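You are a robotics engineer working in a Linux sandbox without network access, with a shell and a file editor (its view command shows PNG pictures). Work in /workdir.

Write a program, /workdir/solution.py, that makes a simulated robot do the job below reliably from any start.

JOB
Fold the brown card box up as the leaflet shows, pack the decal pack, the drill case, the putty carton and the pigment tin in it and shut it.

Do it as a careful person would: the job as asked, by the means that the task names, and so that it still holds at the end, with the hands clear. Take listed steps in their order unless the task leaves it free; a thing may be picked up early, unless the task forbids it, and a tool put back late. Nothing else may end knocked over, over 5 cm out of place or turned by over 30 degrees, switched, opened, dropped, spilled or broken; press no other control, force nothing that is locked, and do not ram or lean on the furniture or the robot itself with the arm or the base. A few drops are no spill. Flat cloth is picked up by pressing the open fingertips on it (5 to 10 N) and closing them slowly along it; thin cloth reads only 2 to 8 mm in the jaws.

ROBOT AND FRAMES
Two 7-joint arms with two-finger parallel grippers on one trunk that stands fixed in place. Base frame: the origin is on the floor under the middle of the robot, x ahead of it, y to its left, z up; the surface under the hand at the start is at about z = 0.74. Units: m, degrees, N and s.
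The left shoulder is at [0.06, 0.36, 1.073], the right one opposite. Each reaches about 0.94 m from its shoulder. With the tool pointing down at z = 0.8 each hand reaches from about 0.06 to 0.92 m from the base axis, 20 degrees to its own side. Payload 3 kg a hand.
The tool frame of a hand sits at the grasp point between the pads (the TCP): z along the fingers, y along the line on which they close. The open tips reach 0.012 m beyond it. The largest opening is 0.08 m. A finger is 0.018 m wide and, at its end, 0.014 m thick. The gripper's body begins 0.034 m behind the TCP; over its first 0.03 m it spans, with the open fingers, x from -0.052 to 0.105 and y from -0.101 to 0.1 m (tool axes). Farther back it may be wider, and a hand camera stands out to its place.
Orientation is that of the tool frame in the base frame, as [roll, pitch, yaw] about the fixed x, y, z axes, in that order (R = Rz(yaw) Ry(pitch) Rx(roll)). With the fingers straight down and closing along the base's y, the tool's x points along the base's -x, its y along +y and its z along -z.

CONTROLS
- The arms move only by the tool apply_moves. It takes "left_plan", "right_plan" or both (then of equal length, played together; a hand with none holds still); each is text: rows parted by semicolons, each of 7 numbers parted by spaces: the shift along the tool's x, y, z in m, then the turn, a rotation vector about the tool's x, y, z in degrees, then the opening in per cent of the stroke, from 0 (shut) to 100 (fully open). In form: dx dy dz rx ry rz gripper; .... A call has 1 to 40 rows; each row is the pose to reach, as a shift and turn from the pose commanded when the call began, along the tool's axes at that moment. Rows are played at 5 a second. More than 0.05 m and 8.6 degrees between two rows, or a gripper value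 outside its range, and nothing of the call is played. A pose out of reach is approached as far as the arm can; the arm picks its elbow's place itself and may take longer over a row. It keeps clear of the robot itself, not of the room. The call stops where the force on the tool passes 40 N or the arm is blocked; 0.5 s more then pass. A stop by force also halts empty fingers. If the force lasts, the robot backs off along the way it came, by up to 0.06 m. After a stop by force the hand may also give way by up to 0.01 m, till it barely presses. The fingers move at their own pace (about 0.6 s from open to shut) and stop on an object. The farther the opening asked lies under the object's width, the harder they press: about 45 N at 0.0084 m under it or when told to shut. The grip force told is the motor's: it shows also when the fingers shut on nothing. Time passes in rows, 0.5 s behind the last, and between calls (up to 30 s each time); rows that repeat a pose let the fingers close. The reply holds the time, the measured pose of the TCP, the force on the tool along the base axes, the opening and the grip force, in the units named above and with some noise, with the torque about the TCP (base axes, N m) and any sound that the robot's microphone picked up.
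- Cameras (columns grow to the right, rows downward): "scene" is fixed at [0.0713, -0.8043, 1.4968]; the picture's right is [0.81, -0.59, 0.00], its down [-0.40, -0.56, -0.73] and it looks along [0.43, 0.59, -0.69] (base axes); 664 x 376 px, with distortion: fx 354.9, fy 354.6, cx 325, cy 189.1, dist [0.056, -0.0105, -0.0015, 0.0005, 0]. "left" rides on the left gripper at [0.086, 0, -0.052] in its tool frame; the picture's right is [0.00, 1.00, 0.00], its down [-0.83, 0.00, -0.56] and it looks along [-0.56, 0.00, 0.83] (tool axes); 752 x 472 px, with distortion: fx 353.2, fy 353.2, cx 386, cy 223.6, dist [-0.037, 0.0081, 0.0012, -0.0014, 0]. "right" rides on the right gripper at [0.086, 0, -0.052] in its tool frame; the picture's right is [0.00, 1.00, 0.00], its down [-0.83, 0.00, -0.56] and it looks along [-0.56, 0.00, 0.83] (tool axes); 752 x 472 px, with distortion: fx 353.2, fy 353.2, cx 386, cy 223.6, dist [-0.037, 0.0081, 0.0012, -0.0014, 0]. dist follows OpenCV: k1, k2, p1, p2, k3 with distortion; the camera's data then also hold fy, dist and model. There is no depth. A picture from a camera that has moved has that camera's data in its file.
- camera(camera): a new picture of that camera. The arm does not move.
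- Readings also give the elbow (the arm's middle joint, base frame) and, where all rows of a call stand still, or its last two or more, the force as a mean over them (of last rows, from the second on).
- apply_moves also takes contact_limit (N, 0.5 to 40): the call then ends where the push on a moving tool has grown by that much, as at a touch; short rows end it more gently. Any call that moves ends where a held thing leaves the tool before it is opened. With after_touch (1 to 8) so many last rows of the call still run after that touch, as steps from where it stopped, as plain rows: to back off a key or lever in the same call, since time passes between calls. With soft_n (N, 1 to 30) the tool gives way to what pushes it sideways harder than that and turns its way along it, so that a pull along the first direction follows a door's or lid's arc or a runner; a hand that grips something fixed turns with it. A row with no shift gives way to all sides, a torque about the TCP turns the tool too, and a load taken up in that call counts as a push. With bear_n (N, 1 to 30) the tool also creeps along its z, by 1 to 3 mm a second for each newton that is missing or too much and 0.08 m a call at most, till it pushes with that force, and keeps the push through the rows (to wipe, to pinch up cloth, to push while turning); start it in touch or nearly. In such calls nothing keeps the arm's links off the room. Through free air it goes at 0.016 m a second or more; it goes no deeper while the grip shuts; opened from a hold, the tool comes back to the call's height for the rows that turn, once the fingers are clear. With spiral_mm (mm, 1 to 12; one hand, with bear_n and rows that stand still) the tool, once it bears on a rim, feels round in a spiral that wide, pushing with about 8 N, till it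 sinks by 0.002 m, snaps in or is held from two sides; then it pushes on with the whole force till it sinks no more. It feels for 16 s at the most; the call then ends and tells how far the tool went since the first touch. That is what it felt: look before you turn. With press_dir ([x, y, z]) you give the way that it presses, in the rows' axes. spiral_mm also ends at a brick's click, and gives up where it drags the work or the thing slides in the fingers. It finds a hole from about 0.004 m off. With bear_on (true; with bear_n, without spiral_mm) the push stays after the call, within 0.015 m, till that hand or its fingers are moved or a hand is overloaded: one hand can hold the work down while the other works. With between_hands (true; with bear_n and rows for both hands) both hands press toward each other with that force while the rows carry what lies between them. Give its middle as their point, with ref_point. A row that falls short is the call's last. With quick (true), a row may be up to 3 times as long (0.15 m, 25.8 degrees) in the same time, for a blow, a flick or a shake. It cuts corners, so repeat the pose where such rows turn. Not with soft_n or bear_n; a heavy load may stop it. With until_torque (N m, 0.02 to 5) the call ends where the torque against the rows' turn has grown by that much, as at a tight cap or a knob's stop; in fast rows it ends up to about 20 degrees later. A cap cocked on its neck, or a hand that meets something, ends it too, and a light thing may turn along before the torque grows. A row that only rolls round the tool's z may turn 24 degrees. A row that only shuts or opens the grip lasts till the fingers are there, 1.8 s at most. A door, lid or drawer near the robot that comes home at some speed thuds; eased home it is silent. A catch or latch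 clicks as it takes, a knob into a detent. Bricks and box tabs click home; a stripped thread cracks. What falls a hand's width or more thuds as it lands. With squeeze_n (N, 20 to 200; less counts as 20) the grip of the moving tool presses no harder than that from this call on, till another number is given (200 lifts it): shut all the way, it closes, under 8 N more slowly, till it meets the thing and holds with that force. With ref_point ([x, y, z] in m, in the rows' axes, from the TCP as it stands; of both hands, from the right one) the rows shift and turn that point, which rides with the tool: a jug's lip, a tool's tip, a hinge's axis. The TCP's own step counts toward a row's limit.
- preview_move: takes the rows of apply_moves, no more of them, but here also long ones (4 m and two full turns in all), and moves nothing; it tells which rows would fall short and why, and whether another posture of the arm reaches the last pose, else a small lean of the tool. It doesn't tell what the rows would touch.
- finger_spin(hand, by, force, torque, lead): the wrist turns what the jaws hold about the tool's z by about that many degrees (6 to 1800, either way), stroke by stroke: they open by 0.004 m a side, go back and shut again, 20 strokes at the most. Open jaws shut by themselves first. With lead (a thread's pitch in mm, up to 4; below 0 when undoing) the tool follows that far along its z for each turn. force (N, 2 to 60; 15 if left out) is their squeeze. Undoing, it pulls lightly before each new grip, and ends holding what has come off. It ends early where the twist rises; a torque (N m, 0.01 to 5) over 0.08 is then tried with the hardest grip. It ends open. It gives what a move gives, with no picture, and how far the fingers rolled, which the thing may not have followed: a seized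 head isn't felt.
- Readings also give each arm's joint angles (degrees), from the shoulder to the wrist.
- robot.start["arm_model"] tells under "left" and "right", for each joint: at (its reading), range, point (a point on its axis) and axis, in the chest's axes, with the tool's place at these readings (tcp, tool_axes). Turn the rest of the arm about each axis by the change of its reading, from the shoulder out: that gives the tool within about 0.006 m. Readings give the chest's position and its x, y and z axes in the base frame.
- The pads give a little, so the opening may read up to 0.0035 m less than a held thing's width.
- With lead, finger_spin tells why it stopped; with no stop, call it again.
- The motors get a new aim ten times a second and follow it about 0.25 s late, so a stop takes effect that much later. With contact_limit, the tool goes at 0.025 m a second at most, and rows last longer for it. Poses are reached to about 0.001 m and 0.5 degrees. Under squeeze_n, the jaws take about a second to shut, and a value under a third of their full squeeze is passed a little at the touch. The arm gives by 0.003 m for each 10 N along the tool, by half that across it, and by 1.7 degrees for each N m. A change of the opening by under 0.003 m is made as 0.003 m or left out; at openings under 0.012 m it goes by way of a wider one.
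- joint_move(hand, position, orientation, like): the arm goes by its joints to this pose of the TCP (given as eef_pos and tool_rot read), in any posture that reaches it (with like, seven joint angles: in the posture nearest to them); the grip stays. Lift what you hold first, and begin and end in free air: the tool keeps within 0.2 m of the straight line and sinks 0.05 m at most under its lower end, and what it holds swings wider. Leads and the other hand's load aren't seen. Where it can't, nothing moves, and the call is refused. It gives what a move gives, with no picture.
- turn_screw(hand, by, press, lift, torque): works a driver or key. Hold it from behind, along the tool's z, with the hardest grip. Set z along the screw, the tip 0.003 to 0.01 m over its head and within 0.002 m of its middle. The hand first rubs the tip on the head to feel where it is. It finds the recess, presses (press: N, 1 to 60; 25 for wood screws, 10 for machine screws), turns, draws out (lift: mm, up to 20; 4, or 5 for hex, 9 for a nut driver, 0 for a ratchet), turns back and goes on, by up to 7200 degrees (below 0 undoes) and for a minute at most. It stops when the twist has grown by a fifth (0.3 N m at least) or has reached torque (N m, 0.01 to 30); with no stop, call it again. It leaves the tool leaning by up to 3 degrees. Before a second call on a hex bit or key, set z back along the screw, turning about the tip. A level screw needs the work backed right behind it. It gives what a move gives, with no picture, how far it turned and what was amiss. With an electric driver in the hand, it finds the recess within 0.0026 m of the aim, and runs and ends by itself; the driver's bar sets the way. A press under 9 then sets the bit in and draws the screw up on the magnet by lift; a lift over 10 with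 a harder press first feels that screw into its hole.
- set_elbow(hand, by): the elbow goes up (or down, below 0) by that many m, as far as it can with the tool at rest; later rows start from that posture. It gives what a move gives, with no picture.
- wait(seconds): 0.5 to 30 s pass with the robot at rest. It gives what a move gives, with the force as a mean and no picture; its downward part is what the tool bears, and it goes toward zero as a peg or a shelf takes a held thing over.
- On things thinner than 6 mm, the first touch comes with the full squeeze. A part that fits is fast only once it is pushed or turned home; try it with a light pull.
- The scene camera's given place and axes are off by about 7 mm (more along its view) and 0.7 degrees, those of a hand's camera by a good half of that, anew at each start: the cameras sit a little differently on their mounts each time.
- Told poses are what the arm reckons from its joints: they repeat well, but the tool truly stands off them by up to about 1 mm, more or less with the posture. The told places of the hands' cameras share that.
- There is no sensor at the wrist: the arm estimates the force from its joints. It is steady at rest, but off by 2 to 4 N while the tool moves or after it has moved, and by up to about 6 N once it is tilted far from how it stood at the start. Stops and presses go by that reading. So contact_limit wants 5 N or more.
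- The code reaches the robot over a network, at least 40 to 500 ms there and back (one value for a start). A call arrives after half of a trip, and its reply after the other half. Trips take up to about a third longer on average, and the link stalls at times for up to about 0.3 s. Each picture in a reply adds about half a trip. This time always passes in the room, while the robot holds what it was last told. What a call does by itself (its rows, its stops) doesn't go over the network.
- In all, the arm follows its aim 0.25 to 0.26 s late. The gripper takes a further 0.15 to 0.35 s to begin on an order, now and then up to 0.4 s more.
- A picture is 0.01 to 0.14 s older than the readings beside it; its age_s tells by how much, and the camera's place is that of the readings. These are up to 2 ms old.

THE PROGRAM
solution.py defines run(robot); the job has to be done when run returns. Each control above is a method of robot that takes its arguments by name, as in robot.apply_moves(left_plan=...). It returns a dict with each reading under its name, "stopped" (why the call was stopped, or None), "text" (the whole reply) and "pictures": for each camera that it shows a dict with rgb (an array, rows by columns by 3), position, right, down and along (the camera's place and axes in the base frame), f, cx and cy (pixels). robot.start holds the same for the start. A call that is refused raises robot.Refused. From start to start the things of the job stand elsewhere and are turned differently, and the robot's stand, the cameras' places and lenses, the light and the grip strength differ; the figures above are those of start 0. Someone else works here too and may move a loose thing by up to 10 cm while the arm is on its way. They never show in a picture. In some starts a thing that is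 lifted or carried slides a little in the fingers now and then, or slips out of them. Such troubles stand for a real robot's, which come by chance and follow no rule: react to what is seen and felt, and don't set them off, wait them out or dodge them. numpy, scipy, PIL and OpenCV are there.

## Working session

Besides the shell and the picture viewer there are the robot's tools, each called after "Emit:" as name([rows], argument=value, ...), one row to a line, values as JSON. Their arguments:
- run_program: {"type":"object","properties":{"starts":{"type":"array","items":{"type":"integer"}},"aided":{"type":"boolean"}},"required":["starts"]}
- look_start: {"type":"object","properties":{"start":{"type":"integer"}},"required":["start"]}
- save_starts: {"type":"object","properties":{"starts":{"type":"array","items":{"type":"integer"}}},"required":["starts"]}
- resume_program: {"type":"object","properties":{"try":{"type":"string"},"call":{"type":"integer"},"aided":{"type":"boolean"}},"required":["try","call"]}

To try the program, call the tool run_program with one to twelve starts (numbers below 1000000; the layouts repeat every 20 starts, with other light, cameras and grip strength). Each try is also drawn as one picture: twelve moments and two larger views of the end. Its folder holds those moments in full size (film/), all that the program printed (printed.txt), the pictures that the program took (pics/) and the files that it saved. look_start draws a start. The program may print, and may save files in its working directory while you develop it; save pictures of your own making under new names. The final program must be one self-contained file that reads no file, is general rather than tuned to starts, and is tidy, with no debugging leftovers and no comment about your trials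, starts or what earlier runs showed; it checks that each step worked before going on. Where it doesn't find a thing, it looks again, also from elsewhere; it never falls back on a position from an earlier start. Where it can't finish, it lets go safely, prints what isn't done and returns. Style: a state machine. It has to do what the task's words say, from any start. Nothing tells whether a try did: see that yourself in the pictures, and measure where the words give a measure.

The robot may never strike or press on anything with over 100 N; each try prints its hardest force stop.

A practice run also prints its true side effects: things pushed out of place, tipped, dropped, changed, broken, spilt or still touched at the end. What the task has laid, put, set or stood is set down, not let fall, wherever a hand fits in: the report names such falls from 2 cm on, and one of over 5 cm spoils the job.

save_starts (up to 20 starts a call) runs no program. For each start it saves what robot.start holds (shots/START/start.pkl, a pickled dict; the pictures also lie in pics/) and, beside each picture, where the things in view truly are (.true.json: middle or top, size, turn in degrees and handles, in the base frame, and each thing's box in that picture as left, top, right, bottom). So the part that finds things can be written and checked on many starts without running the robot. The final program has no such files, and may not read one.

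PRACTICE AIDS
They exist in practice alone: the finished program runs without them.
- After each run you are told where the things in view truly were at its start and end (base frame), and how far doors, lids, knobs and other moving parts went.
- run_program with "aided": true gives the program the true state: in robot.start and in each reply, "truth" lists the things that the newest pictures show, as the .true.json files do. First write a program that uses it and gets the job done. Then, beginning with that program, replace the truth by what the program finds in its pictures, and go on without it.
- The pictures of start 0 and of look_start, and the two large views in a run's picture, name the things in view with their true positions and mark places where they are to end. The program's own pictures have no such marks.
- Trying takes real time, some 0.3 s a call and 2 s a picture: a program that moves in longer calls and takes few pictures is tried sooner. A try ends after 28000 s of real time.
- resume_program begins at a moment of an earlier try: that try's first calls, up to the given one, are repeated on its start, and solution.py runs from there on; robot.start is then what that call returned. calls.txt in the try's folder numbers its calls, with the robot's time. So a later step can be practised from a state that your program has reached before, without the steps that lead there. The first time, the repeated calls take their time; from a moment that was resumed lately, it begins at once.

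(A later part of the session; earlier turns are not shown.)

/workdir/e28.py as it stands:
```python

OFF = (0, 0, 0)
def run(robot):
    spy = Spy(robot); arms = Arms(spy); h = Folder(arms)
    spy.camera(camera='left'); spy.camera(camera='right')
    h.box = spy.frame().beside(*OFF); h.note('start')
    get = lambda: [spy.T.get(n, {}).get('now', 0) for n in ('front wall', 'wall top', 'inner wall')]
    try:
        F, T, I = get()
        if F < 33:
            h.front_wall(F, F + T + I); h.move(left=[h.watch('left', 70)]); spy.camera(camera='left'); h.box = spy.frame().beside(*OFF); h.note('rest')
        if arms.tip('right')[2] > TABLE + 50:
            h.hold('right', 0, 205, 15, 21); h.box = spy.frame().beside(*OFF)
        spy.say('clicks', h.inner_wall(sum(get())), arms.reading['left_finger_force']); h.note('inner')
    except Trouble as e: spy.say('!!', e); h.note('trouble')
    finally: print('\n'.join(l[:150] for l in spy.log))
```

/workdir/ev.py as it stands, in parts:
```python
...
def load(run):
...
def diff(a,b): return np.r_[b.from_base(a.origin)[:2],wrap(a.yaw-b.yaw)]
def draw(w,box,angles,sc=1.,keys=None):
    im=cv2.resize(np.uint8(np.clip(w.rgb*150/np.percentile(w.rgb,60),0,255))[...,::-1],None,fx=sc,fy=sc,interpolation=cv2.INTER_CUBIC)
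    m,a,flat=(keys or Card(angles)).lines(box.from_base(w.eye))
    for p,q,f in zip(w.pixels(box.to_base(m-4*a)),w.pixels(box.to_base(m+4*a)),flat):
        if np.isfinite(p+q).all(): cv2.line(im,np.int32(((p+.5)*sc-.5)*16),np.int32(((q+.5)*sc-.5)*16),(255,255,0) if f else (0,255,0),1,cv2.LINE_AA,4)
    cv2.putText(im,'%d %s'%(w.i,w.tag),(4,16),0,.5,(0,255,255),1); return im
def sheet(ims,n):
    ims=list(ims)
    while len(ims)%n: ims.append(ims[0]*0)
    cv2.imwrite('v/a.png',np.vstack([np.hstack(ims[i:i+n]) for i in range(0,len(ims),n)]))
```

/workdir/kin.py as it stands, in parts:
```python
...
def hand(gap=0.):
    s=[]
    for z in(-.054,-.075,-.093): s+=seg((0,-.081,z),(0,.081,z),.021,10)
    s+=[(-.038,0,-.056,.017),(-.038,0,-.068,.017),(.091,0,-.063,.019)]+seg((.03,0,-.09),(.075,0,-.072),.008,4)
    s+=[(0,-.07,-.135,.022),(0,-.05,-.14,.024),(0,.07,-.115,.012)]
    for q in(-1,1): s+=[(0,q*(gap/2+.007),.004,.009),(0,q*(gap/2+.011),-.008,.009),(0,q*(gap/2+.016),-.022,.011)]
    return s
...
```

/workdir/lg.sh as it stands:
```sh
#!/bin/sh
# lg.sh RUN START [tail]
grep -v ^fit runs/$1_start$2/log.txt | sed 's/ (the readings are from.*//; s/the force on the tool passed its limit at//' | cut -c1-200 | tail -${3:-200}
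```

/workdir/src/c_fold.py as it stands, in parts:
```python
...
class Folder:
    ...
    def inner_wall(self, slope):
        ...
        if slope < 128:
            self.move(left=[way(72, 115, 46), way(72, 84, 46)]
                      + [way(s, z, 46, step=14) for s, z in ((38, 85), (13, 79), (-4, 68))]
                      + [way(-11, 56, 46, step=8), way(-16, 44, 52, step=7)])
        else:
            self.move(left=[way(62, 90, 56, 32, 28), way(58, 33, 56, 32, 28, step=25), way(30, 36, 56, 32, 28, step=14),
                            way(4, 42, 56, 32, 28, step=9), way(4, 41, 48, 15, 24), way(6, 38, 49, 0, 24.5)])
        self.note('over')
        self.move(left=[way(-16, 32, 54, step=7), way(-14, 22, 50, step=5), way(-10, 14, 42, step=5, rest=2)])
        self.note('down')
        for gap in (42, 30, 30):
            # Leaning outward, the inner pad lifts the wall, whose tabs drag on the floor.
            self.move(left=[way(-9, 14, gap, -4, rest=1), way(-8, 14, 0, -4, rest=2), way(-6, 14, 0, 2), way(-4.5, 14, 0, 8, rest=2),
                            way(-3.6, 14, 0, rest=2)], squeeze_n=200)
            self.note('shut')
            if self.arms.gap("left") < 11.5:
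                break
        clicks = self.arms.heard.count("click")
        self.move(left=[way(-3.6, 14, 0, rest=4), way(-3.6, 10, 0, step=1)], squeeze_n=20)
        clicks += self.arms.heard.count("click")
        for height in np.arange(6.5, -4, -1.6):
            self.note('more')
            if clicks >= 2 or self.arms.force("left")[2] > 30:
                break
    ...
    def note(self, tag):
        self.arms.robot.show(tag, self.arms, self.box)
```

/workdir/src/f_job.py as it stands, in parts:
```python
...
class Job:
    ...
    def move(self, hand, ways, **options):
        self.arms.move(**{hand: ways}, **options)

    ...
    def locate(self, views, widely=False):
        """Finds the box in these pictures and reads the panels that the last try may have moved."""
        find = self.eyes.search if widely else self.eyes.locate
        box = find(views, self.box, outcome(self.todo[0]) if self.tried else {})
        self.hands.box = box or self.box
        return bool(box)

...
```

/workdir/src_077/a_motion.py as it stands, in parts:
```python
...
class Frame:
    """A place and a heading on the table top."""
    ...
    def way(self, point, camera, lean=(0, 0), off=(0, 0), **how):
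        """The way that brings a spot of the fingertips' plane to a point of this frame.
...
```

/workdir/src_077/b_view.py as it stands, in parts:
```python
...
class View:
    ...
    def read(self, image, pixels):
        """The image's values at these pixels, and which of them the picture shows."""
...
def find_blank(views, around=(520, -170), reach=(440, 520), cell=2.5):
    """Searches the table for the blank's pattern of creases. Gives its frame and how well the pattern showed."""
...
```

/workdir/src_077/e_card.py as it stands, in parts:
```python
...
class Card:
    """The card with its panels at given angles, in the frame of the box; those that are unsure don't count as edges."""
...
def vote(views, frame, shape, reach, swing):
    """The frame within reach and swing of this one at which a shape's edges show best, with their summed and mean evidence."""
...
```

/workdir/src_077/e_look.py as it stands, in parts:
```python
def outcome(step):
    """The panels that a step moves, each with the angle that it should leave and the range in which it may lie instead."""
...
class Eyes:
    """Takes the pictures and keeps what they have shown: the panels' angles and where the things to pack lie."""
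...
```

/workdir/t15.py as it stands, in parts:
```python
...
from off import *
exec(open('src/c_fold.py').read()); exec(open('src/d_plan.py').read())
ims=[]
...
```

Emit:
resume_program(try="runs/077_start43", call=122, aided=true)

```text
start 43: the program ran to its end; ended at 388 s after 24 calls; force stops 0; side effects: swap box lid is still touched; picture: runs/081_start43/film.png
truly, at the start (base frame, m): brown card box middle [0.437, -0.297, 0.741], turned -8.0 degrees; decal pack middle [0.392, 0.14, 0.756], turned 168.0 degrees; brown card box inside top [0.437, -0.295, 0.743], turned -8.0 degrees; drill case middle [0.362, 0.209, 0.756], turned 177.0 degrees; putty carton middle [0.373, 0.074, 0.757], turned 175.0 degrees; pigment tin middle [0.434, 0.254, 0.757], turned 172.0 degrees; brown card box right back ear middle [0.568, -0.218, 0.741], turned to 0.0 degrees (shut 90.0, open 0.0); brown card box right side middle [0.553, -0.314, 0.741], turned to -0.0 degrees (shut 90.0, open 0.0); brown card box right lid wing middle [0.571, -0.121, 0.741], turned to 0.0 degrees (shut 90.0, open 0.0); brown card box back wall middle [0.451, -0.2, 0.741], turned to -0.0 degrees (shut 90.0, open 0.0); box leaflet middle [0.8, -0.192, 0.873], turned -82.0 degrees; brown card box lid middle [0.465, -0.108, 0.741], turned to 0.0 degrees (shut 90.0, open 0.0); brown card box right front ear middle [0.539, -0.411, 0.741], turned to -0.0 degrees (shut 90.0, open 0.0); folded blue t-shirt middle [0.687, 0.341, 0.771], turned -89.0 degrees; brown card box front wall middle [0.422, -0.394, 0.741], turned to -0.0 degrees (shut 90.0, open 0.0); supplies board middle [0.386, 0.165, 0.744], turned 172.0 degrees
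truly, at the end (base frame, m): brown card box middle [0.493, -0.225, 0.742], turned -168.0 degrees; brown card box inside top [0.494, -0.227, 0.743], turned -168.0 degrees; brown card box lid middle [0.532, -0.413, 0.741], turned to 0.0 degrees (shut 90.0, open 0.0); brown card box wall top middle [0.479, -0.158, 0.795], turned to 79.5 degrees (shut 90.0, open 0.0); brown card box lid flap middle [0.55, -0.499, 0.741], turned to 0.1 degrees (shut 90.0, open 0.0); brown card box inner wall middle [0.48, -0.162, 0.77], turned to 99.5 degrees (shut 90.0, open 0.0); brown card box front wall middle [0.479, -0.155, 0.768], turned to 89.6 degrees (shut 90.0, open 0.0); brown card box right front ear middle [0.418, -0.171, 0.768], turned to 89.6 degrees (shut 90.0, open 0.0); brown card box back wall middle [0.513, -0.322, 0.741], turned to -0.0 degrees (shut 90.0, open 0.0); brown card box left front ear middle [0.541, -0.146, 0.769], turned to 89.6 degrees (shut 90.0, open 0.0); brown card box right lid wing middle [0.428, -0.438, 0.742], turned to 0.2 degrees (shut 90.0, open 0.0); brown card box left lid wing middle [0.638, -0.394, 0.742], turned to 0.5 degrees (shut 90.0, open 0.0); brown card box right side middle [0.404, -0.244, 0.768], turned to 89.6 degrees (shut 90.0, open 0.0); brown card box left side middle [0.583, -0.207, 0.768], turned to 88.8 degrees (shut 90.0, open 0.0); brown card box right back ear middle [0.446, -0.303, 0.768], turned to 94.3 degrees (shut 90.0, open 0.0); brown card box left back ear middle [0.568, -0.278, 0.769], turned to 93.4 degrees (shut 90.0, open 0.0)
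truly, parts that move: brown card box right back ear turns from 90 (shut) to 0 (open) degrees: 0 at the start, 0 to 94.4 on the way, 94.3 at the end; brown card box right side turns from 90 (shut) to 0 (open) degrees: -0 at the start, -0 to 90.5 on the way, 89.6 at the end; brown card box right lid wing turns from 90 (shut) to 0 (open) degrees: 0 at the start, 0 to 0.2 on the way, 0.2 at the end; brown card box back wall turns from 90 (shut) to 0 (open) degrees: -0 at the start, -0.1 to 2.4 on the way, -0 at the end; brown card box lid turns from 90 (shut) to 0 (open) degrees: 0 at the start, 0 to 0.1 on the way, 0 at the end; brown card box right front ear turns from 90 (shut) to 0 (open) degrees: -0 at the start, -0 to 95.9 on the way, 89.6 at the end; brown card box front wall turns from 90 (shut) to 0 (open) degrees: -0 at the start, -0.1 to 90.8 on the way, 89.6 at the end; brown card box lid flap turns from 90 (shut) to 0 (open) degrees: 0.1 at the start, 0.1 to 0.1 on the way, 0.1 at the end
#2 326s start l[-40 -69 191] g80 F[0 0 -1] r[1 198 5] g80 F[-1 -3 18] S+=86 S-=87 eb+=94 eb-=94 ef+=95 ef-=95 | box [0. 0. 0.] 
#4 333s lag 0.7 table 0.6 l[0 -151 2] g80 F[1 1 8]
#6 338s lifted l[-1 -121 44] g80 F[-1 -8 2] r[1 202 5] g80 F[0 6 16] T=26 I=21 | box [-0.5 3.1 -0.2] 
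#8 343s pushed l[0 -90 58] g80 F[2 -5 0] F=6 T=58
#9 347s gripped l[1 -128 29] g3 F[0 1 -1] T=55 I=17
#11 352s swung l[0 -61 81] g3 F[1 -4 1] r[1 200 5] g80 F[-1 2 18] F=88 T=20 I=3 B=2
#13 359s rolled l[-1 -7 51] g51 F[0 -5 11] S+=88 F=91 T=82 I=25 B=-0
#16 365s rest l[1 -72 190] g80 F[1 -1 0] F=51 T=44 I=11 | box [0. 0. 0.] 
#17 372s over l[0 -56 45] g52 F[-1 -1 3] F=91 T=86 I=21
#18 374s down l[0 -61 15] g42 F[-1 0 4] S+=90 S-=90 ef+=92 ef-=92 T=98 I=50
#19 378s shut l[0 -69 14] g9 F[1 -2 3] ef+=90 ef-=90 T=79 I=102
#20 381s more l[0 -69 14] g9 F[3 -6 12]
#21 382s more l[0 -69 14] g9 F[2 -7 17]
#22 384s more l[0 -69 14] g9 F[4 -9 21]
   >> 23 ['heard: click, click']
#23 385s more
clicks 2 0.0
#24 388s inner l[0 -69 100] g30 F[0 -2 -1] I=100
```

```bash
cd /workdir && python3 - <<'E'
p='src/c_fold.py'; s=open(p).read()
old=s[s.index("        self.move(left=[way(-16, 32, 54, step=7), way(-14, 22, 50, step=5), way(-10, 14, 42"):s.index("            self.note('shut')\n            if self.arms.gap")]
new='''        self.move(left=[way(-16, 32, 54, step=7), way(-14, 22, 50, step=5)])
        for gap in (42, 32, 32):
            # As the hand leans outward, the inner pad lifts the wall, whose tabs drag on the floor.
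            self.move(left=[way(-gap / 4.5, 14, gap, -3, step=5, rest=2), way(-7, 14, 0, -3), way(-4.5, 14, 0, -2),
                            way(-3.6, 14, 0, -1), way(-3.6, 14, 0, 8, rest=2), way(-3.6, 14, 0, rest=2)], squeeze_n=200)
'''
s=s.replace(old,new)
open(p,'w').write(s)
E
./mk.sh e28.py; sed -n '/def inner_wall/,/def tray/p' src/c_fold.py
```

```text
    def inner_wall(self, slope):
        """Rolls the inner wall down inside, pinches it to the front wall and presses its tabs home. Gives the clicks heard."""
        way = self.front
        if slope < 128:
            self.move(left=[way(72, 115, 46), way(72, 84, 46)]
                      + [way(s, z, 46, step=14) for s, z in ((38, 85), (13, 79), (-4, 68))]
                      + [way(-11, 56, 46, step=8), way(-16, 44, 52, step=7)])
        else:
            self.move(left=[way(62, 90, 56, 32, 28), way(58, 33, 56, 32, 28, step=25), way(30, 36, 56, 32, 28, step=14),
                            way(4, 42, 56, 32, 28, step=9), way(4, 41, 48, 15, 24), way(6, 38, 49, 0, 24.5)])
        self.note('over')
        self.move(left=[way(-16, 32, 54, step=7), way(-14, 22, 50, step=5)])
        for gap in (42, 32, 32):
            # As the hand leans outward, the inner pad lifts the wall, whose tabs drag on the floor.
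            self.move(left=[way(-gap / 4.5, 14, gap, -3, step=5, rest=2), way(-7, 14, 0, -3), way(-4.5, 14, 0, -2),
                            way(-3.6, 14, 0, -1), way(-3.6, 14, 0, 8, rest=2), way(-3.6, 14, 0, rest=2)], squeeze_n=200)
            self.note('shut')
            if self.arms.gap("left") < 11.5:
                break
        clicks = self.arms.heard.count("click")
        self.move(left=[way(-3.6, 14, 0, rest=4), way(-3.6, 10, 0, step=1)], squeeze_n=20)
        clicks += self.arms.heard.count("click")
        for height in np.arange(6.5, -4, -1.6):
            self.note('more')
            if clicks >= 2 or self.arms.force("left")[2] > 30:
                break
            self.move(left=[way(-3.6, height, 0, step=1)])
            clicks += self.arms.heard.count("click")
        gap = 30 if clicks else 80
        self.move(left=[way(-3.6, 12, 0, step=3), way(-3.6, 14, gap, rest=3), way(-3.6, 100, gap, step=25)], squeeze_n=200)
        return clicks

    # Steps 6 and 7: the lid

    def tray(self, pitch=0, **how):
```

Emit:
resume_program(try="runs/077_start49", call=127, aided=true)

```text
start 49: the program ran to its end; ended at 326 s after 25 calls; force stops 0; side effects: swap box lid is still touched; picture: runs/082_start49/film.png
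truly, at the start (base frame, m): brown card box middle [0.402, -0.03, 0.741], turned -156.0 degrees; decal pack middle [0.448, 0.274, 0.756], turned 166.0 degrees; brown card box inside top [0.402, -0.032, 0.743], turned -156.0 degrees; drill case middle [0.42, 0.345, 0.756], turned 175.0 degrees; putty carton middle [0.426, 0.209, 0.757], turned 173.0 degrees; pigment tin middle [0.494, 0.387, 0.757], turned 170.0 degrees; supplies board middle [0.442, 0.3, 0.744], turned 170.0 degrees; box leaflet middle [0.745, -0.15, 0.873], turned -99.0 degrees; brown card box left side middle [0.509, 0.018, 0.741], turned to -0.0 degrees (shut 90.0, open 0.0); brown card box left back ear middle [0.549, -0.071, 0.741], turned to 0.0 degrees (shut 90.0, open 0.0); brown card box left front ear middle [0.469, 0.107, 0.741], turned to -0.0 degrees (shut 90.0, open 0.0); brown card box left lid wing middle [0.579, -0.164, 0.741], turned to 0.0 degrees (shut 90.0, open 0.0); brown card box back wall middle [0.442, -0.12, 0.741], turned to -0.0 degrees (shut 90.0, open 0.0); brown card box front wall middle [0.361, 0.06, 0.741], turned to -0.0 degrees (shut 90.0, open 0.0); folded blue t-shirt middle [0.687, 0.49, 0.771], turned -89.0 degrees; brown card box inner wall middle [0.337, 0.114, 0.741], turned to -0.0 degrees (shut 90.0, open 0.0)
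truly, at the end (base frame, m): brown card box middle [0.437, -0.182, 0.742], turned 179.0 degrees; decal pack middle [0.448, 0.275, 0.756], turned 166.0 degrees; brown card box inside top [0.437, -0.184, 0.743], turned 179.0 degrees; drill case middle [0.42, 0.345, 0.756], turned 175.0 degrees; putty carton middle [0.426, 0.21, 0.757], turned 173.0 degrees; brown card box lid middle [0.435, -0.373, 0.741], turned to 0.0 degrees (shut 90.0, open 0.0); brown card box wall top middle [0.437, -0.113, 0.795], turned to 79.7 degrees (shut 90.0, open 0.0); brown card box inner wall middle [0.437, -0.117, 0.77], turned to 99.4 degrees (shut 90.0, open 0.0); brown card box front wall middle [0.437, -0.11, 0.768], turned to 89.6 degrees (shut 90.0, open 0.0); brown card box lid flap middle [0.434, -0.462, 0.742], turned to 1.4 degrees (shut 90.0, open 0.0); brown card box back wall middle [0.436, -0.28, 0.741], turned to -0.0 degrees (shut 90.0, open 0.0); brown card box right front ear middle [0.375, -0.113, 0.768], turned to 89.6 degrees (shut 90.0, open 0.0); brown card box left front ear middle [0.5, -0.114, 0.768], turned to 89.6 degrees (shut 90.0, open 0.0); brown card box right lid wing middle [0.328, -0.375, 0.742], turned to 0.2 degrees (shut 90.0, open 0.0); brown card box left lid wing middle [0.542, -0.377, 0.742], turned to 0.4 degrees (shut 90.0, open 0.0); brown card box right side middle [0.345, -0.181, 0.768], turned to 89.7 degrees (shut 90.0, open 0.0)
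truly, parts that move: brown card box left side turns from 90 (shut) to 0 (open) degrees: -0 at the start, -0 to 90.6 on the way, 90.6 at the end; brown card box left back ear turns from 90 (shut) to 0 (open) degrees: 0 at the start, 0 to 92.7 on the way, 92.7 at the end; brown card box left front ear turns from 90 (shut) to 0 (open) degrees: -0 at the start, -0 to 95.9 on the way, 89.6 at the end; brown card box left lid wing turns from 90 (shut) to 0 (open) degrees: 0 at the start, 0 to 0.4 on the way, 0.4 at the end; brown card box back wall turns from 90 (shut) to 0 (open) degrees: -0 at the start, -3.5 to 2.5 on the way, -0 at the end; brown card box front wall turns from 90 (shut) to 0 (open) degrees: -0 at the start, -0.2 to 90.8 on the way, 89.6 at the end; brown card box inner wall turns from 90 (shut) to 0 (open) degrees: -0 at the start, -0 to 111.5 on the way, 99.4 at the end; brown card box lid turns from 90 (shut) to 0 (open) degrees: 0.2 at the start, 0 to 2.3 on the way, 0 at the end
#2 272s start l[-40 -70 190] g80 F[0 0 1] r[1 195 5] g80 F[-3 -3 22] S-=86 eb+=93 eb-=93 ef+=93 ef-=94 | box [0. 0. 0.] 
#4 278s lag 0.2 table 1.0 l[-2 -151 3] g80 F[0 0 7]
#6 282s lifted l[-2 -121 46] g80 F[-2 -8 5] r[2 198 5] g80 F[-3 4 20] T=30 I=18 | box [-0.8 3. -0.4] 
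#8 286s pushed l[-1 -90 59] g80 F[1 -4 4] F=6 T=62
#9 290s gripped l[0 -127 29] g3 F[-2 5 0] T=59 I=13
#11 294s swung l[0 -61 81] g3 F[0 -2 1] F=87 T=22 I=1 B=2 | box [-0.4 2. -0.5] 3
#13 300s rolled l[-1 -6 51] g51 F[1 -7 15] S+=90 S-=89 ef+=98 F=91 T=85 I=21 B=-0
#16 305s rest l[0 -71 191] g80 F[-1 -2 1] F=51 T=45 I=8 | box [0. 0. 0.] 
#17 311s over l[-1 -55 46] g52 F[-1 -2 3] ef+=94 F=91 T=89 I=17
   >> 19 ['stopped in row 8 (left hand): the held thing left the tool; the commanded pose is now the measured one']
#20 317s shut l[-2 -69 15] g9 F[1 -3 4] r[0 194 5] g80 F[1 2 5] ef+=90 ef-=90 T=70 I=110 | box [-1.3 -1. -0.1] 
#21 320s more l[-2 -69 15] g9 F[1 -6 13]
#22 321s more l[-2 -69 14] g9 F[3 -8 20]
#23 322s more T=73 I=107
   >> 24 ['heard: click, click']
#24 323s more l[-1 -69 13] g9 F[5 -11 26] T=80 I=101
clicks 2 0.1
#25 326s inner l[0 -69 99] g30 F[0 0 1]
```

Emit:
resume_program(try="runs/077_start43", call=150, aided=true)

```text
start 43: the program ran to its end; ended at 441 s after 17 calls; force stops 1, the hardest at 40 N; side effects: swap box lid is still touched; picture: runs/083_start43/film.png
truly, at the start (base frame, m): brown card box middle [0.437, -0.297, 0.741], turned -8.0 degrees; decal pack middle [0.392, 0.14, 0.756], turned 168.0 degrees; brown card box inside top [0.437, -0.295, 0.743], turned -8.0 degrees; drill case middle [0.362, 0.209, 0.756], turned 177.0 degrees; putty carton middle [0.373, 0.074, 0.757], turned 175.0 degrees; pigment tin middle [0.434, 0.254, 0.757], turned 172.0 degrees; brown card box right back ear middle [0.568, -0.218, 0.741], turned to 0.0 degrees (shut 90.0, open 0.0); brown card box right side middle [0.553, -0.314, 0.741], turned to -0.0 degrees (shut 90.0, open 0.0); brown card box right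 lid wing middle [0.571, -0.121, 0.741], turned to 0.0 degrees (shut 90.0, open 0.0); brown card box back wall middle [0.451, -0.2, 0.741], turned to -0.0 degrees (shut 90.0, open 0.0); box leaflet middle [0.8, -0.192, 0.873], turned -82.0 degrees; brown card box lid middle [0.465, -0.108, 0.741], turned to 0.0 degrees (shut 90.0, open 0.0); brown card box right front ear middle [0.539, -0.411, 0.741], turned to -0.0 degrees (shut 90.0, open 0.0); folded blue t-shirt middle [0.687, 0.341, 0.771], turned -89.0 degrees; brown card box front wall middle [0.422, -0.394, 0.741], turned to -0.0 degrees (shut 90.0, open 0.0); supplies board middle [0.386, 0.165, 0.744], turned 172.0 degrees
truly, at the end (base frame, m): brown card box middle [0.49, -0.22, 0.743], turned -168.0 degrees; brown card box inside top [0.49, -0.222, 0.744], turned -168.0 degrees; brown card box lid middle [0.531, -0.407, 0.741], turned to 1.3 degrees (shut 90.0, open 0.0); brown card box wall top middle [0.475, -0.153, 0.796], turned to 79.3 degrees (shut 90.0, open 0.0); brown card box lid flap middle [0.549, -0.493, 0.742], turned to 1.4 degrees (shut 90.0, open 0.0); brown card box inner wall middle [0.476, -0.157, 0.771], turned to 99.8 degrees (shut 90.0, open 0.0); brown card box front wall middle [0.475, -0.15, 0.769], turned to 89.6 degrees (shut 90.0, open 0.0); brown card box back wall middle [0.511, -0.316, 0.742], turned to -1.4 degrees (shut 90.0, open 0.0); brown card box right lid wing middle [0.427, -0.433, 0.742], turned to 0.3 degrees (shut 90.0, open 0.0); brown card box left lid wing middle [0.636, -0.387, 0.742], turned to 0.5 degrees (shut 90.0, open 0.0); brown card box left side middle [0.58, -0.2, 0.769], turned to 89.1 degrees (shut 90.0, open 0.0); brown card box right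 side middle [0.4, -0.239, 0.769], turned to 89.2 degrees (shut 90.0, open 0.0); brown card box right back ear middle [0.443, -0.298, 0.77], turned to 93.9 degrees (shut 90.0, open 0.0); brown card box left back ear middle [0.565, -0.272, 0.77], turned to 93.0 degrees (shut 90.0, open 0.0); box leaflet middle [0.8, -0.192, 0.873], turned -82.0 degrees; supplies board middle [0.386, 0.165, 0.744], turned 172.0 degrees
truly, parts that move: brown card box right back ear turns from 90 (shut) to 0 (open) degrees: 0 at the start, 0 to 94.4 on the way, 93.9 at the end; brown card box right side turns from 90 (shut) to 0 (open) degrees: -0 at the start, -0 to 90 on the way, 89.2 at the end; brown card box right lid wing turns from 90 (shut) to 0 (open) degrees: 0 at the start, 0 to 0.3 on the way, 0.3 at the end; brown card box back wall turns from 90 (shut) to 0 (open) degrees: -0 at the start, -3.1 to 1.9 on the way, -1.4 at the end; brown card box lid turns from 90 (shut) to 0 (open) degrees: 0 at the start, 0 to 18.3 on the way, 1.3 at the end; brown card box right front ear turns from 90 (shut) to 0 (open) degrees: -0 at the start, -0 to 95.4 on the way, 89.6 at the end; brown card box front wall turns from 90 (shut) to 0 (open) degrees: -0 at the start, -0.1 to 90.6 on the way, 89.6 at the end; brown card box lid flap turns from 90 (shut) to 0 (open) degrees: 0.1 at the start, 0.1 to 4.6 on the way, 1.4 at the end
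#2 405s start l[-3 -62 190] g80 F[0 -2 0] r[0 199 171] g80 F[1 -1 0] S+=89 S-=88 ef+=89 ef-=89 F=52 T=52 I=53 | box [0. 0. 0.] 
#6 419s over l[0 -54 39] g48 F[-1 -1 2] r[0 197 5] g80 F[-2 -2 23] F=84 T=62 I=61
#8 424s shut l[1 -69 14] g9 F[2 -2 0] F=90 T=74 I=107
#9 427s more l[1 -69 13] g9 F[3 -3 3]
#10 429s more l[1 -69 13] g9 F[5 -7 12]
#11 430s more
#12 432s more l[1 -69 13] g9 F[4 -8 17]
#13 433s more l[1 -69 12] g9 F[5 -10 21]
#14 434s more
#15 436s more l[0 -68 12] g9 F[7 -13 27] T=78 I=102
   >> 16 ['heard: click, click']
clicks 2 0.1
#17 441s inner l[0 -69 100] g30 F[0 1 -2] I=100
```

```bash
cd /workdir && ./lg.sh 077 46 45 | cut -c1-170 | head -32; cat ev.py; cat t31.py
```

```text
  misread S+ 103/88 eb+ -10/-16 ef+ -6/-16
#37 87s handle l[10 -284 230] g80 F[1 0 0] r[92 -1 28] g3 F[1 1 1] S+=90 | box [1.1 0.7 -0. ] 
#38 90s slid r[92 0 29] g3 F[0 0 0]
#42 95s find_box seen l[3 -190 170] g80 F[0 1 -1] r[-67 121 190] g80 F[0 -1 1] | box [3.6 0.2 0.1] 
#47 104s hold seen l[-24 -50 7] g80 F[-3 8 24] r[-71 120 190] g80 F[2 0 0]
== fold [('side crease', -1)] [ 507 -309  180]
#49 110s lag -0.4 top 3.0 r[-153 55 4] g0 F[4 1 7]
#50 112s pushed r[-154 55 2] g0 F[-1 1 0]
#51 115s up l[-23 -51 7] g80 F[-1 3 25] r[-138 56 38] g0 F[-7 2 3] S-=43 | box [5.2 -0.2 -0.6] 
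#52 117s rest r[-146 131 131] g0 F[-2 1 0] S-=17
#55 120s find_box seen l[-2 -187 170] g80 F[0 2 1] r[-74 123 190] g80 F[0 1 1] | box [3.5 0.8 0.3] 
  misread S- 22/17
#60 131s hold seen l[0 -142 5] g80 F[-3 5 25] r[-40 70 190] g80 F[1 0 2] S+=88
== fold [('side wall', -1)] [ 504 -306  179]
#62 138s over r[-25 24 40] g80 F[-3 3 2] S-=132 | box [3.8 -0.4 0.1] 
#63 140s over r[-22 24 37] g80 F[-7 1 7] S-=138 eb-=-2 ef-=-2
#64 141s over r[-21 24 35] g80 F[-4 3 12] S-=141 eb-=-7 ef-=-7
#65 142s over r[-20 24 33] g80 F[-2 0 17] S-=144 eb-=-14 ef-=-14
#66 147s held r[-18 24 31] g80 F[-1 0 14] S-=148 eb-=-27 ef-=-27
#70 151s find_box seen l[-3 -186 171] g80 F[0 1 -2] r[-43 73 190] g80 F[2 -1 2] S-=86 eb-=-10 ef-=-10 | box [3.2 1. 0.1] 
  misread eb- -17/-10
#75 165s hold seen l[1 -140 5] g80 F[0 7 25] r[-40 71 190] g80 F[1 1 0]
== fold [('back ear', -1)] [ 502 -302  179]
#77 180s pinched r[-86 40 20] g15 F[2 1 1] S-=84 eb-=165
#80 184s fold seen r[-40 70 190] g80 F[2 0 -1] eb-=96
== fold [('back ear', 1)] [ 502 -302  179]
#82 200s pinched r[87 39 21] g15 F[2 0 2] S+=91 eb+=163
untwist right [ 36 -14 -37 153 -25  42 -69] [  0 -12   1 153 -12  39 -79]
#86 206s fold seen r[41 69 191] g80 F[1 -1 2] S+=89 eb+=94
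#89 212s hold seen l[40 -67 190] g80 F[-1 0 0] r[-2 193 170] g80 F[-1 -1 -2]
#93 219s hold !!LOST l[40 -71 190] g80 F[-3 0 -1] r[0 196 5] g80 F[-2 -2 19]
#96 222s find_box seen r[-1 190 170] g80 F[1 0 1]
import pickle,glob,sys,time
for f in sorted(glob.glob('src/[a-e]_*.py')): exec(open(f).read())
np.set_printoptions(precision=1,suppress=True,linewidth=200)
LR={1:'right ',-1:'left ',0:''}
def hname(k): return {'side wall':LR[k[1]]+'side','wing':LR[k[1]]+'lid wing','flap':'lid flap'}.get(k[0],LR[k[1]]+k[0])
def tframe(T,seen):
    t=T['brown card box']; f=Frame(1000*t['centre'][0],1000*t['centre'][1],t['yaw'])
    P=np.array([f.from_base(1000*np.array(T[n]['centre'])) for n in('brown card box','lid','lid flap','back wall','front wall','wall top','inner wall') if n in seen] or [(0,0,0)])
    if np.ptp(P[:,1])<90: return f
    k,c=np.polyfit(P[:,1],P[:,0],1); return Frame(*f.to_base((c,0,0))[:2],f.yaw-np.clip(np.degrees(k),-.5,.5))
def load(run):
    v=pickle.load(open('runs/'+run+'/views.pkl','rb')); fixes=dict([p for p in v if p.get('fixes')][-1]['fixes']); out=[]
    for i,p in enumerate(v):
        st=p['state']; h=p['cam']
        G={k:((1000*np.array(st[k+'_eef_pos']),Rotation.from_euler('xyz',st[k+'_tool_rot'],degrees=True).as_matrix()),1000*st[k+'_finger_gap']) for k in HANDS}
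        w=View(p,h,G,fixes,'put' in p['tag'] and not p['tried']); w.i=i; w.tag=p['tag']; w.p=p
        T=dict(p['all']); seen=[t['name'].replace('brown card box ','') for t in p['truth'] or []]
        if i+1<len(v) and v[i+1]['state'] is st: T.update(v[i+1]['all'])
        w.T,w.seen=T,seen; w.true=tframe(T,seen) if 'brown card box' in T else None
        w.angles={k:T.get(hname(k),{}).get('now',0) for k in PANELS}; out.append(w)
    return out
def diff(a,b): return np.r_[b.from_base(a.origin)[:2],wrap(a.yaw-b.yaw)]
def draw(w,box,angles,sc=1.,keys=None):
    im=cv2.resize(np.uint8(np.clip(w.rgb*150/np.percentile(w.rgb,60),0,255))[...,::-1],None,fx=sc,fy=sc,interpolation=cv2.INTER_CUBIC)
    m,a,flat=(keys or Card(angles)).lines(box.from_base(w.eye))
    for p,q,f in zip(w.pixels(box.to_base(m-4*a)),w.pixels(box.to_base(m+4*a)),flat):
        if np.isfinite(p+q).all(): cv2.line(im,np.int32(((p+.5)*sc-.5)*16),np.int32(((q+.5)*sc-.5)*16),(255,255,0) if f else (0,255,0),1,cv2.LINE_AA,4)
    cv2.putText(im,'%d %s'%(w.i,w.tag),(4,16),0,.5,(0,255,255),1); return im
def sheet(ims,n):
    ims=list(ims)
    while len(ims)%n: ims.append(ims[0]*0)
    cv2.imwrite('v/a.png',np.vstack([np.hstack(ims[i:i+n]) for i in range(0,len(ims),n)]))
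from ev import *
import ast
LIM={'side crease':8,'side wall':79,'front wall':25,'inner wall':84,'back wall':25,'flap':30,'lid':85}
def key(step): return {'side crease':('side wall',step[1]),'inner wall':('front wall',0)}.get(step[0],step)
for run in sys.argv[1:]:
    vs=load(run); E=Eyes(None,None); i=2; out=[]; errs=[]; n=0; prev=None
    for w in vs: w.fixes=E.fixes
    while i<len(vs):
        g=vs[i:i+2] if i+1<len(vs) and vs[i+1].p['state'] is vs[i].p['state'] else vs[i:i+1]; i+=len(g); w=g[-1]; st=w.tag.split()[1]
        if st=='pick': continue
        step=ast.literal_eval(w.tag.split(None,2)[2])[0]; loose=outcome(step) if w.p['tried'] else {}
        box=find_blank(g[1:])[0] if st=='survey' else Frame(*w.p['box'])
        def judge(g,A,what):
            k=key(step); lim=LIM.get(step[0],72); t=g[-1].angles[k]
            if (A[k]>lim)!=(t>lim) or step[0]=='side crease' and abs(A[k]-t)>3: out.append('%d %s %s %.0f/%.0f'%(g[-1].i,what,step,A[k],t))
        if loose and prev and not prev[2] and len(prev[0])==len(g) and prev[0][-1].hand==w.hand:
            F=Eyes(None,None); F.angles=dict(E.angles); F.groups=[0]*9; n+=1
            if F.locate(prev[0],prev[1],loose): judge(prev[0],F.angles,'PRE')
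        f=E.locate(g,box,loose)
        if f is None: out.append('%d %s LOST'%(w.i,st)); continue
        prev=(g,f,False)
        if st!='survey': errs.append(diff(f,w.true))
        if loose: judge(g,E.angles,st)
    print(run,n,errs[0],np.median(errs,0),np.abs(errs).max(0),' | '.join(out).replace('  ',' '))
```

```bash
cd /workdir && cat src/b_view.py | sed -n 1,110p; cat > t32.py <<'E'
from ev import *
vs=load('077_start46'); ims=[]
for w in vs:
    if w.tag.split()[0] in ('88','89','93','95','96'):
        card=Card(w.angles); print(w.i,w.tag,w.hand,[round(x,2) for x in vote([w],w.true,card,4,1.5)[1:]],diff(vote([w],w.true,card,4,1.5)[0],w.true))
        ims.append(draw(w,w.true,w.angles,.9))
sheet(ims[:4],2)
E
python3 t32.py
```

```text
MOUNT_ERROR = np.array([3, 3, 5, 0.35, 0.35, 0.35])
# The corners of what a gripper hides, in its own axes: a finger's tip and knuckle, and the body.
FINGER = [list(product((-10, 10), (-2, 16), (13, -10))), [*product((-11, 11), (3, 26), (-10,)), *product((-12, 12), (3, 32), (-34,))]]
BODY = [list(product((-22, 22), (-98, 98), (-34, -110))), list(product((-50, 105), (-35, 35), (-45, -230)))]


class View:
    """A picture with the camera that took it. fix is the mount's error: a shift and a turn in the camera's axes."""

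    def __init__(self, picture, hand, grippers, fixes, carrying=False):
        self.picture, self.hand, self.fixes = picture, hand, fixes
        self.rgb = picture["rgb"].astype(np.float32)
        self.shade, self.logs = np.log(self.rgb.mean(2) + 6), np.log(self.rgb + 6)
        red, green, blue = cv2.split(np.log(cv2.GaussianBlur(self.rgb, (0, 0), 1.2) + 4))
        self.redness, self.warmth = red - green, green - blue     # wood and card are warm, grey and white are not
        self.told = 1000 * np.array(picture["position"]), np.stack([picture[k] for k in ("right", "down", "along")], 1)
        self.open = np.ones(self.shade.shape, np.uint8)
        for each, ((point, axes), gap) in grippers.items():
            parts = [[(x, side * (gap / 2 + y), z) for x, y, z in part] for side in (-1, 1) for part in FINGER]
            parts += BODY if each != hand else [list(product((-45, 45), (-gap / 2, gap / 2), (2, 22)))] * carrying
            for part in parts:
                outline = self.pixels(point + np.array(part) @ axes.T, np.zeros(6))
                outline = np.int32(outline[np.isfinite(outline[:, 0])])
                if len(outline):
                    cv2.fillConvexPoly(self.open, cv2.convexHull(outline), 0)
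        self.open = cv2.erode(self.open, np.ones((25, 25), np.uint8), borderValue=1)

    @property
    def eye(self):
        return self.told[0] + self.told[1] @ self.fixes[self.hand][:3]

    def pixels(self, points, fix=None):
        fix = self.fixes[self.hand] if fix is None else fix
        p = ((points - self.told[0]) @ self.told[1] - fix[:3]) @ turn(fix[3:])
        depth = np.where(p[..., 2] > 1, p[..., 2], np.nan)
        a, b = p[..., 0] / depth, p[..., 1] / depth
        k1, k2, p1, p2, k3 = self.picture.get("dist", np.zeros(5))
        r = np.where(a * a + b * b < 3, a * a + b * b, np.nan)
        scale = 1 + r * (k1 + r * (k2 + r * k3))
        return np.stack([self.picture["cx"] + self.picture["f"] * (a * scale + 2 * p1 * a * b + p2 * (r + 2 * a * a)),
                         self.picture["cy"] + self.picture.get("fy", self.picture["f"])
                         * (b * scale + 2 * p2 * a * b + p1 * (r + 2 * b * b))], -1)

    def read(self, image, pixels):
        """The image's values at these pixels, and which of them the picture shows."""
        if not pixels.size:
            return np.zeros(pixels.shape[:-1] + image.shape[2:]), np.zeros(pixels.shape[:-1], bool)
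        flat = np.nan_to_num(pixels, nan=-9).astype(np.float32).reshape(-1, pixels.shape[-2], 2)
        values = cv2.remap(image, flat, None, cv2.INTER_LINEAR, borderMode=cv2.BORDER_REPLICATE)
        shown = cv2.remap(self.open, flat, None, cv2.INTER_NEAREST) > 0
        return values.reshape(pixels.shape[:-1] + image.shape[2:]), shown.reshape(pixels.shape[:-1])

    def plan(self, image, grid, height):
        """The image laid on a level plane, at the (x, y) of a grid."""
        return self.read(image, self.pixels(np.dstack([grid, np.full(grid.shape[:2], TABLE + height)])))


def grid_of(xs, ys):
    return np.dstack(np.meshgrid(xs, ys, indexing="ij")).astype(float)


# The creases that show on the flat blank: the axis that each runs along, its place on the other one, its two ends.
CREASES = [(0, -71.5, -28, 28), (0, 71.5, -84, 84), (0, 125, -80, 80), (0, 257, -78, 78), (0, -124.8, -80, 80)] + [
    crease for side in (-1, 1) for crease in ((1, side * 91.5, -62, 62), (1, side * 87, 142, 246),
                                              (0, -68.3, side * 119 - 19, side * 119 + 19),
                                              (0, 68.3, side * 119 - 19, side * 119 + 19))]


def find_blank(views, around=(520, -170), reach=(440, 520), cell=2.5):
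    """Searches the table for the blank's pattern of creases. Gives its frame and how well the pattern showed."""
    grid = grid_of(*(c + np.arange(-r, r + 1, cell) for c, r in zip(around, reach)))
    bends, weight = np.zeros((3,) + grid.shape[:2], np.float32), np.zeros(grid.shape[:2], np.float32)
    for view in views:
        shade, shown = view.plan(view.shade, grid, 3)
        shown = cv2.erode(np.uint8(shown & (view.plan(view.warmth, grid, 3)[0] > 0.17)), np.ones((5, 5), np.uint8))
        shade = cv2.GaussianBlur(shade, (0, 0), 3.0 / cell)
        for bend, (rows, columns) in zip(bends, ((2, 0), (1, 1), (0, 2))):
            bend += shown * cv2.Sobel(shade, cv2.CV_32F, columns, rows) / 4
        weight += shown
    bends /= np.maximum(weight, 1)
    best = (0, None)
    for yaw in np.arange(0, 180, 1.5):
        c, s = cos(yaw), sin(yaw)
        across = (s * s * bends[0] - 2 * s * c * bends[1] + c * c * bends[2],
                  c * c * bends[0] + 2 * s * c * bends[1] + s * s * bends[2])
        pieces = [np.clip(sum(moved(bend, np.array(way) * k) for k in range(-3, 4)) / 7 / 0.008, -1, 1)
                  for bend, way in zip(across, ((c, s), (-s, c)))]
        for flip in (1, -1):
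            score = np.zeros_like(weight)
            for axis, place, first, last in CREASES:
                for along in np.arange(first + 9, last - 8, 18):
                    x, y = (along, place) if axis == 0 else (place, along)
                    add_moved(score, pieces[axis], flip * np.array([c * x - s * y, s * x + c * y]) / cell)
            spot = np.unravel_index(score.argmax(), score.shape)
            if score[spot] > best[0]:
                best = score[spot], Frame(*grid[spot], yaw + (0 if flip > 0 else 180))
    return best[1], best[0] / sum(len(np.arange(first + 9, last - 8, 18)) for _, _, first, last in CREASES)


def moved(image, by):
    return cv2.warpAffine(image, np.float32([[1, 0, -by[1]], [0, 1, -by[0]]]), image.shape[::-1])


def add_moved(total, image, by):
    (i, j), (n, m) = np.int32(np.round(by)), image.shape
    total[max(0, -i):n - max(0, i), max(0, -j):m - max(0, j)] += image[max(0, i):n - max(0, -i), max(0, j):m - max(0, -j)]


def fit(groups, mounts=()):
23 88 hold [('front ear', 1)] left [np.float64(7.15), np.float64(0.05)] [ 3.7  0.9 -0.6]
24 89 hold [('front ear', 1)] right [np.float64(30.63), np.float64(0.18)] [-4.  -0.4  0. ]
25 93 hold [('front ear', 1)] left [np.float64(8.76), np.float64(0.07)] [ 4.1  0.5 -0.3]
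26 95 find_box [('front ear', 1)] left [np.float64(6.59), np.float64(0.04)] [ 3.8  0.5 -0.3]
27 96 find_box [('front ear', 1)] right [np.float64(30.14), np.float64(0.18)] [-4.  -0.4  0. ]
```

View /workdir/v/a.png

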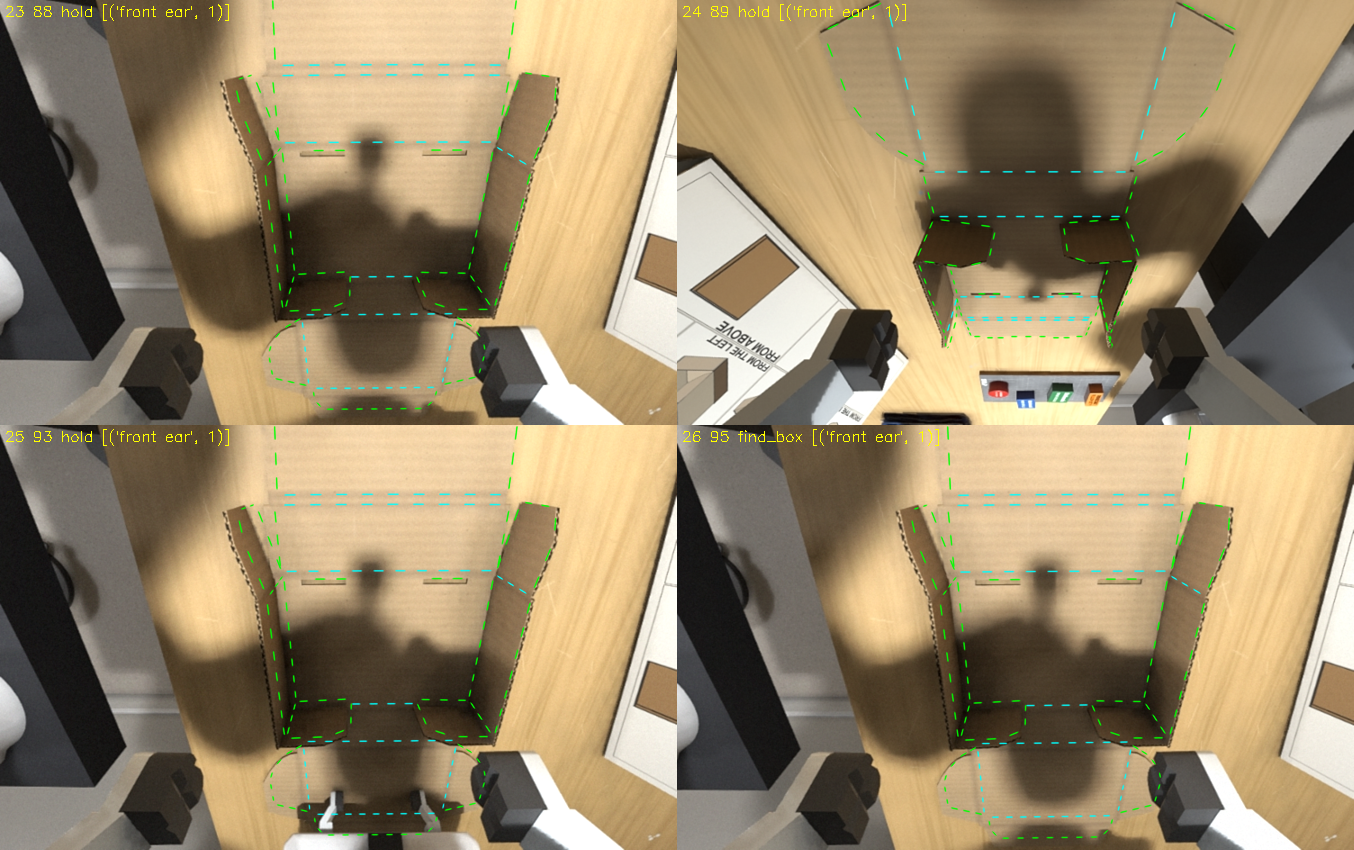

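```bash
cd /workdir && sed -n 110,140p src/b_view.py; cat > t33.py <<'E'
from ev import *
import ast
for run in sys.argv[1:]:
    vs=load(run); E=Eyes(None,None); i=2
    for w in vs: w.fixes=E.fixes
    while i<min(len(vs),26):
        g=vs[i:i+2] if i+1<len(vs) and vs[i+1].p['state'] is vs[i].p['state'] else vs[i:i+1]; i+=len(g); w=g[-1]; st=w.tag.split()[1]
        step=ast.literal_eval(w.tag.split(None,2)[2])[0]; loose=outcome(step) if w.p['tried'] else {}
        box=find_blank(g[1:])[0] if st=='survey' else Frame(*w.p['box'])
        f=E.locate(g,box,loose)
        card=Card(E.angles)
        print(w.i,st,step,f and diff(f,w.true),len(E.groups),[(v.hand[0],'%.0f %.2f'%vote([v],f or box,card,4,1.5)[1:]) for v in g],E.fixes['left'],E.fixes['right'])
E
python3 t33.py 077_start46
```

```text
def fit(groups, mounts=()):
    """The frames that best suit the marks; a group is a frame and [(view, marks)] taken while the box lay still.

    The errors of the cameras' mounts that are named are fitted along.
    """
    fixes, count = groups[0][1][0][0].fixes, 3 * len(groups)

    def misses(values):
        trial = fixes | dict(zip(mounts, values[count:].reshape(-1, 6)))
        return [np.concatenate([((view.pixels(Frame(*pose).to_base(places), trial[view.hand]) - pixels) * normals).sum(1)
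                                for view, (places, pixels, normals) in found])
                for pose, (_, found) in zip(values[:count].reshape(-1, 3), groups)]

    values = np.concatenate([(box.x, box.y, box.yaw) for box, _ in groups] + [fixes[hand] for hand in mounts])
    trust = np.r_[np.zeros(count), np.tile(MOUNT_ERROR, len(mounts)) ** -2.0]
    for tolerance in (8, 4, 2, 1, 1, 1):
        miss = np.nan_to_num(np.concatenate(misses(values)))
        slopes = np.nan_to_num(np.stack([(np.concatenate(misses(values + step)) - miss) / 0.01
                                         for step in 0.01 * np.eye(len(values))], 1))
        weighted = slopes.T / (1 + (miss / tolerance) ** 2)
        values = values - np.linalg.solve(weighted @ slopes + np.diag(trust + 1e-3), weighted @ miss + trust * values)
    fixes.update(zip(mounts, values[count:].reshape(-1, 6)))
    return [Frame(*pose) for pose in values[:count].reshape(-1, 3)]


class Table:
    """What is known of the table top: its near edge and how far each spot is from anything that stands on it."""

    CORNER, CELL = np.array([120.0, -900.0]), 5.0

    def __init__(self, views, box):
3 survey ('side crease', 1) [1.8 5.8 0.3] 0 [('l', '11 0.06'), ('r', '35 0.17')] [0. 0. 0. 0. 0. 0.] [0. 0. 0. 0. 0. 0.]
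5 find_box ('side crease', 1) [-3.8 -0.8 -0.2] 0 [('l', '6 0.03'), ('r', '22 0.16')] [0. 0. 0. 0. 0. 0.] [0. 0. 0. 0. 0. 0.]
6 hold ('side crease', 1) [-3.5 -0.8 -0.2] 0 [('r', '19 0.17')] [0. 0. 0. 0. 0. 0.] [0. 0. 0. 0. 0. 0.]
8 find_box ('side crease', 1) [-3.8 -0.7 -0. ] 0 [('l', '4 0.02'), ('r', '22 0.16')] [0. 0. 0. 0. 0. 0.] [0. 0. 0. 0. 0. 0.]
9 hold ('side wall', 1) [-3.9 -0.5  0.1] 0 [('r', '21 0.17')] [0. 0. 0. 0. 0. 0.] [0. 0. 0. 0. 0. 0.]
11 find_box ('side wall', 1) [-4.1 -0.4 -0.1] 0 [('l', '3 0.02'), ('r', '19 0.15')] [0. 0. 0. 0. 0. 0.] [0. 0. 0. 0. 0. 0.]
13 find_box ('side crease', -1) [-3.6 -0.2 -0.1] 0 [('l', '6 0.03'), ('r', '22 0.17')] [0. 0. 0. 0. 0. 0.] [0. 0. 0. 0. 0. 0.]
14 hold ('side crease', -1) [-3.4 -0.7 -0.2] 0 [('r', '14 0.15')] [0. 0. 0. 0. 0. 0.] [0. 0. 0. 0. 0. 0.]
16 find_box ('side crease', -1) [-3.5 -0.8 -0.3] 0 [('l', '5 0.03'), ('r', '20 0.15')] [0. 0. 0. 0. 0. 0.] [0. 0. 0. 0. 0. 0.]
17 hold ('side wall', -1) [-3.4 -0.6 -0.3] 0 [('r', '17 0.15')] [0. 0. 0. 0. 0. 0.] [0. 0. 0. 0. 0. 0.]
19 find_box ('side wall', -1) [-3.2 -1.  -0.1] 0 [('l', '9 0.05'), ('r', '21 0.15')] [0. 0. 0. 0. 0. 0.] [0. 0. 0. 0. 0. 0.]
20 hold ('back ear', -1) [-3.5 -1.2 -0.4] 0 [('r', '18 0.15')] [0. 0. 0. 0. 0. 0.] [0. 0. 0. 0. 0. 0.]
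21 fold ('back ear', -1) [-3.7 -0.5 -0.2] 0 [('r', '17 0.15')] [0. 0. 0. 0. 0. 0.] [0. 0. 0. 0. 0. 0.]
22 fold ('back ear', 1) [-3.6 -1.2 -0.1] 0 [('r', '20 0.18')] [0. 0. 0. 0. 0. 0.] [0. 0. 0. 0. 0. 0.]
24 hold ('front ear', 1) [-4.2 -0.8 -0.4] 0 [('l', '6 0.04'), ('r', '29 0.17')] [0. 0. 0. 0. 0. 0.] [0. 0. 0. 0. 0. 0.]
25 hold ('front ear', 1) None 0 [('l', '8 0.07')] [0. 0. 0. 0. 0. 0.] [0. 0. 0. 0. 0. 0.]
```

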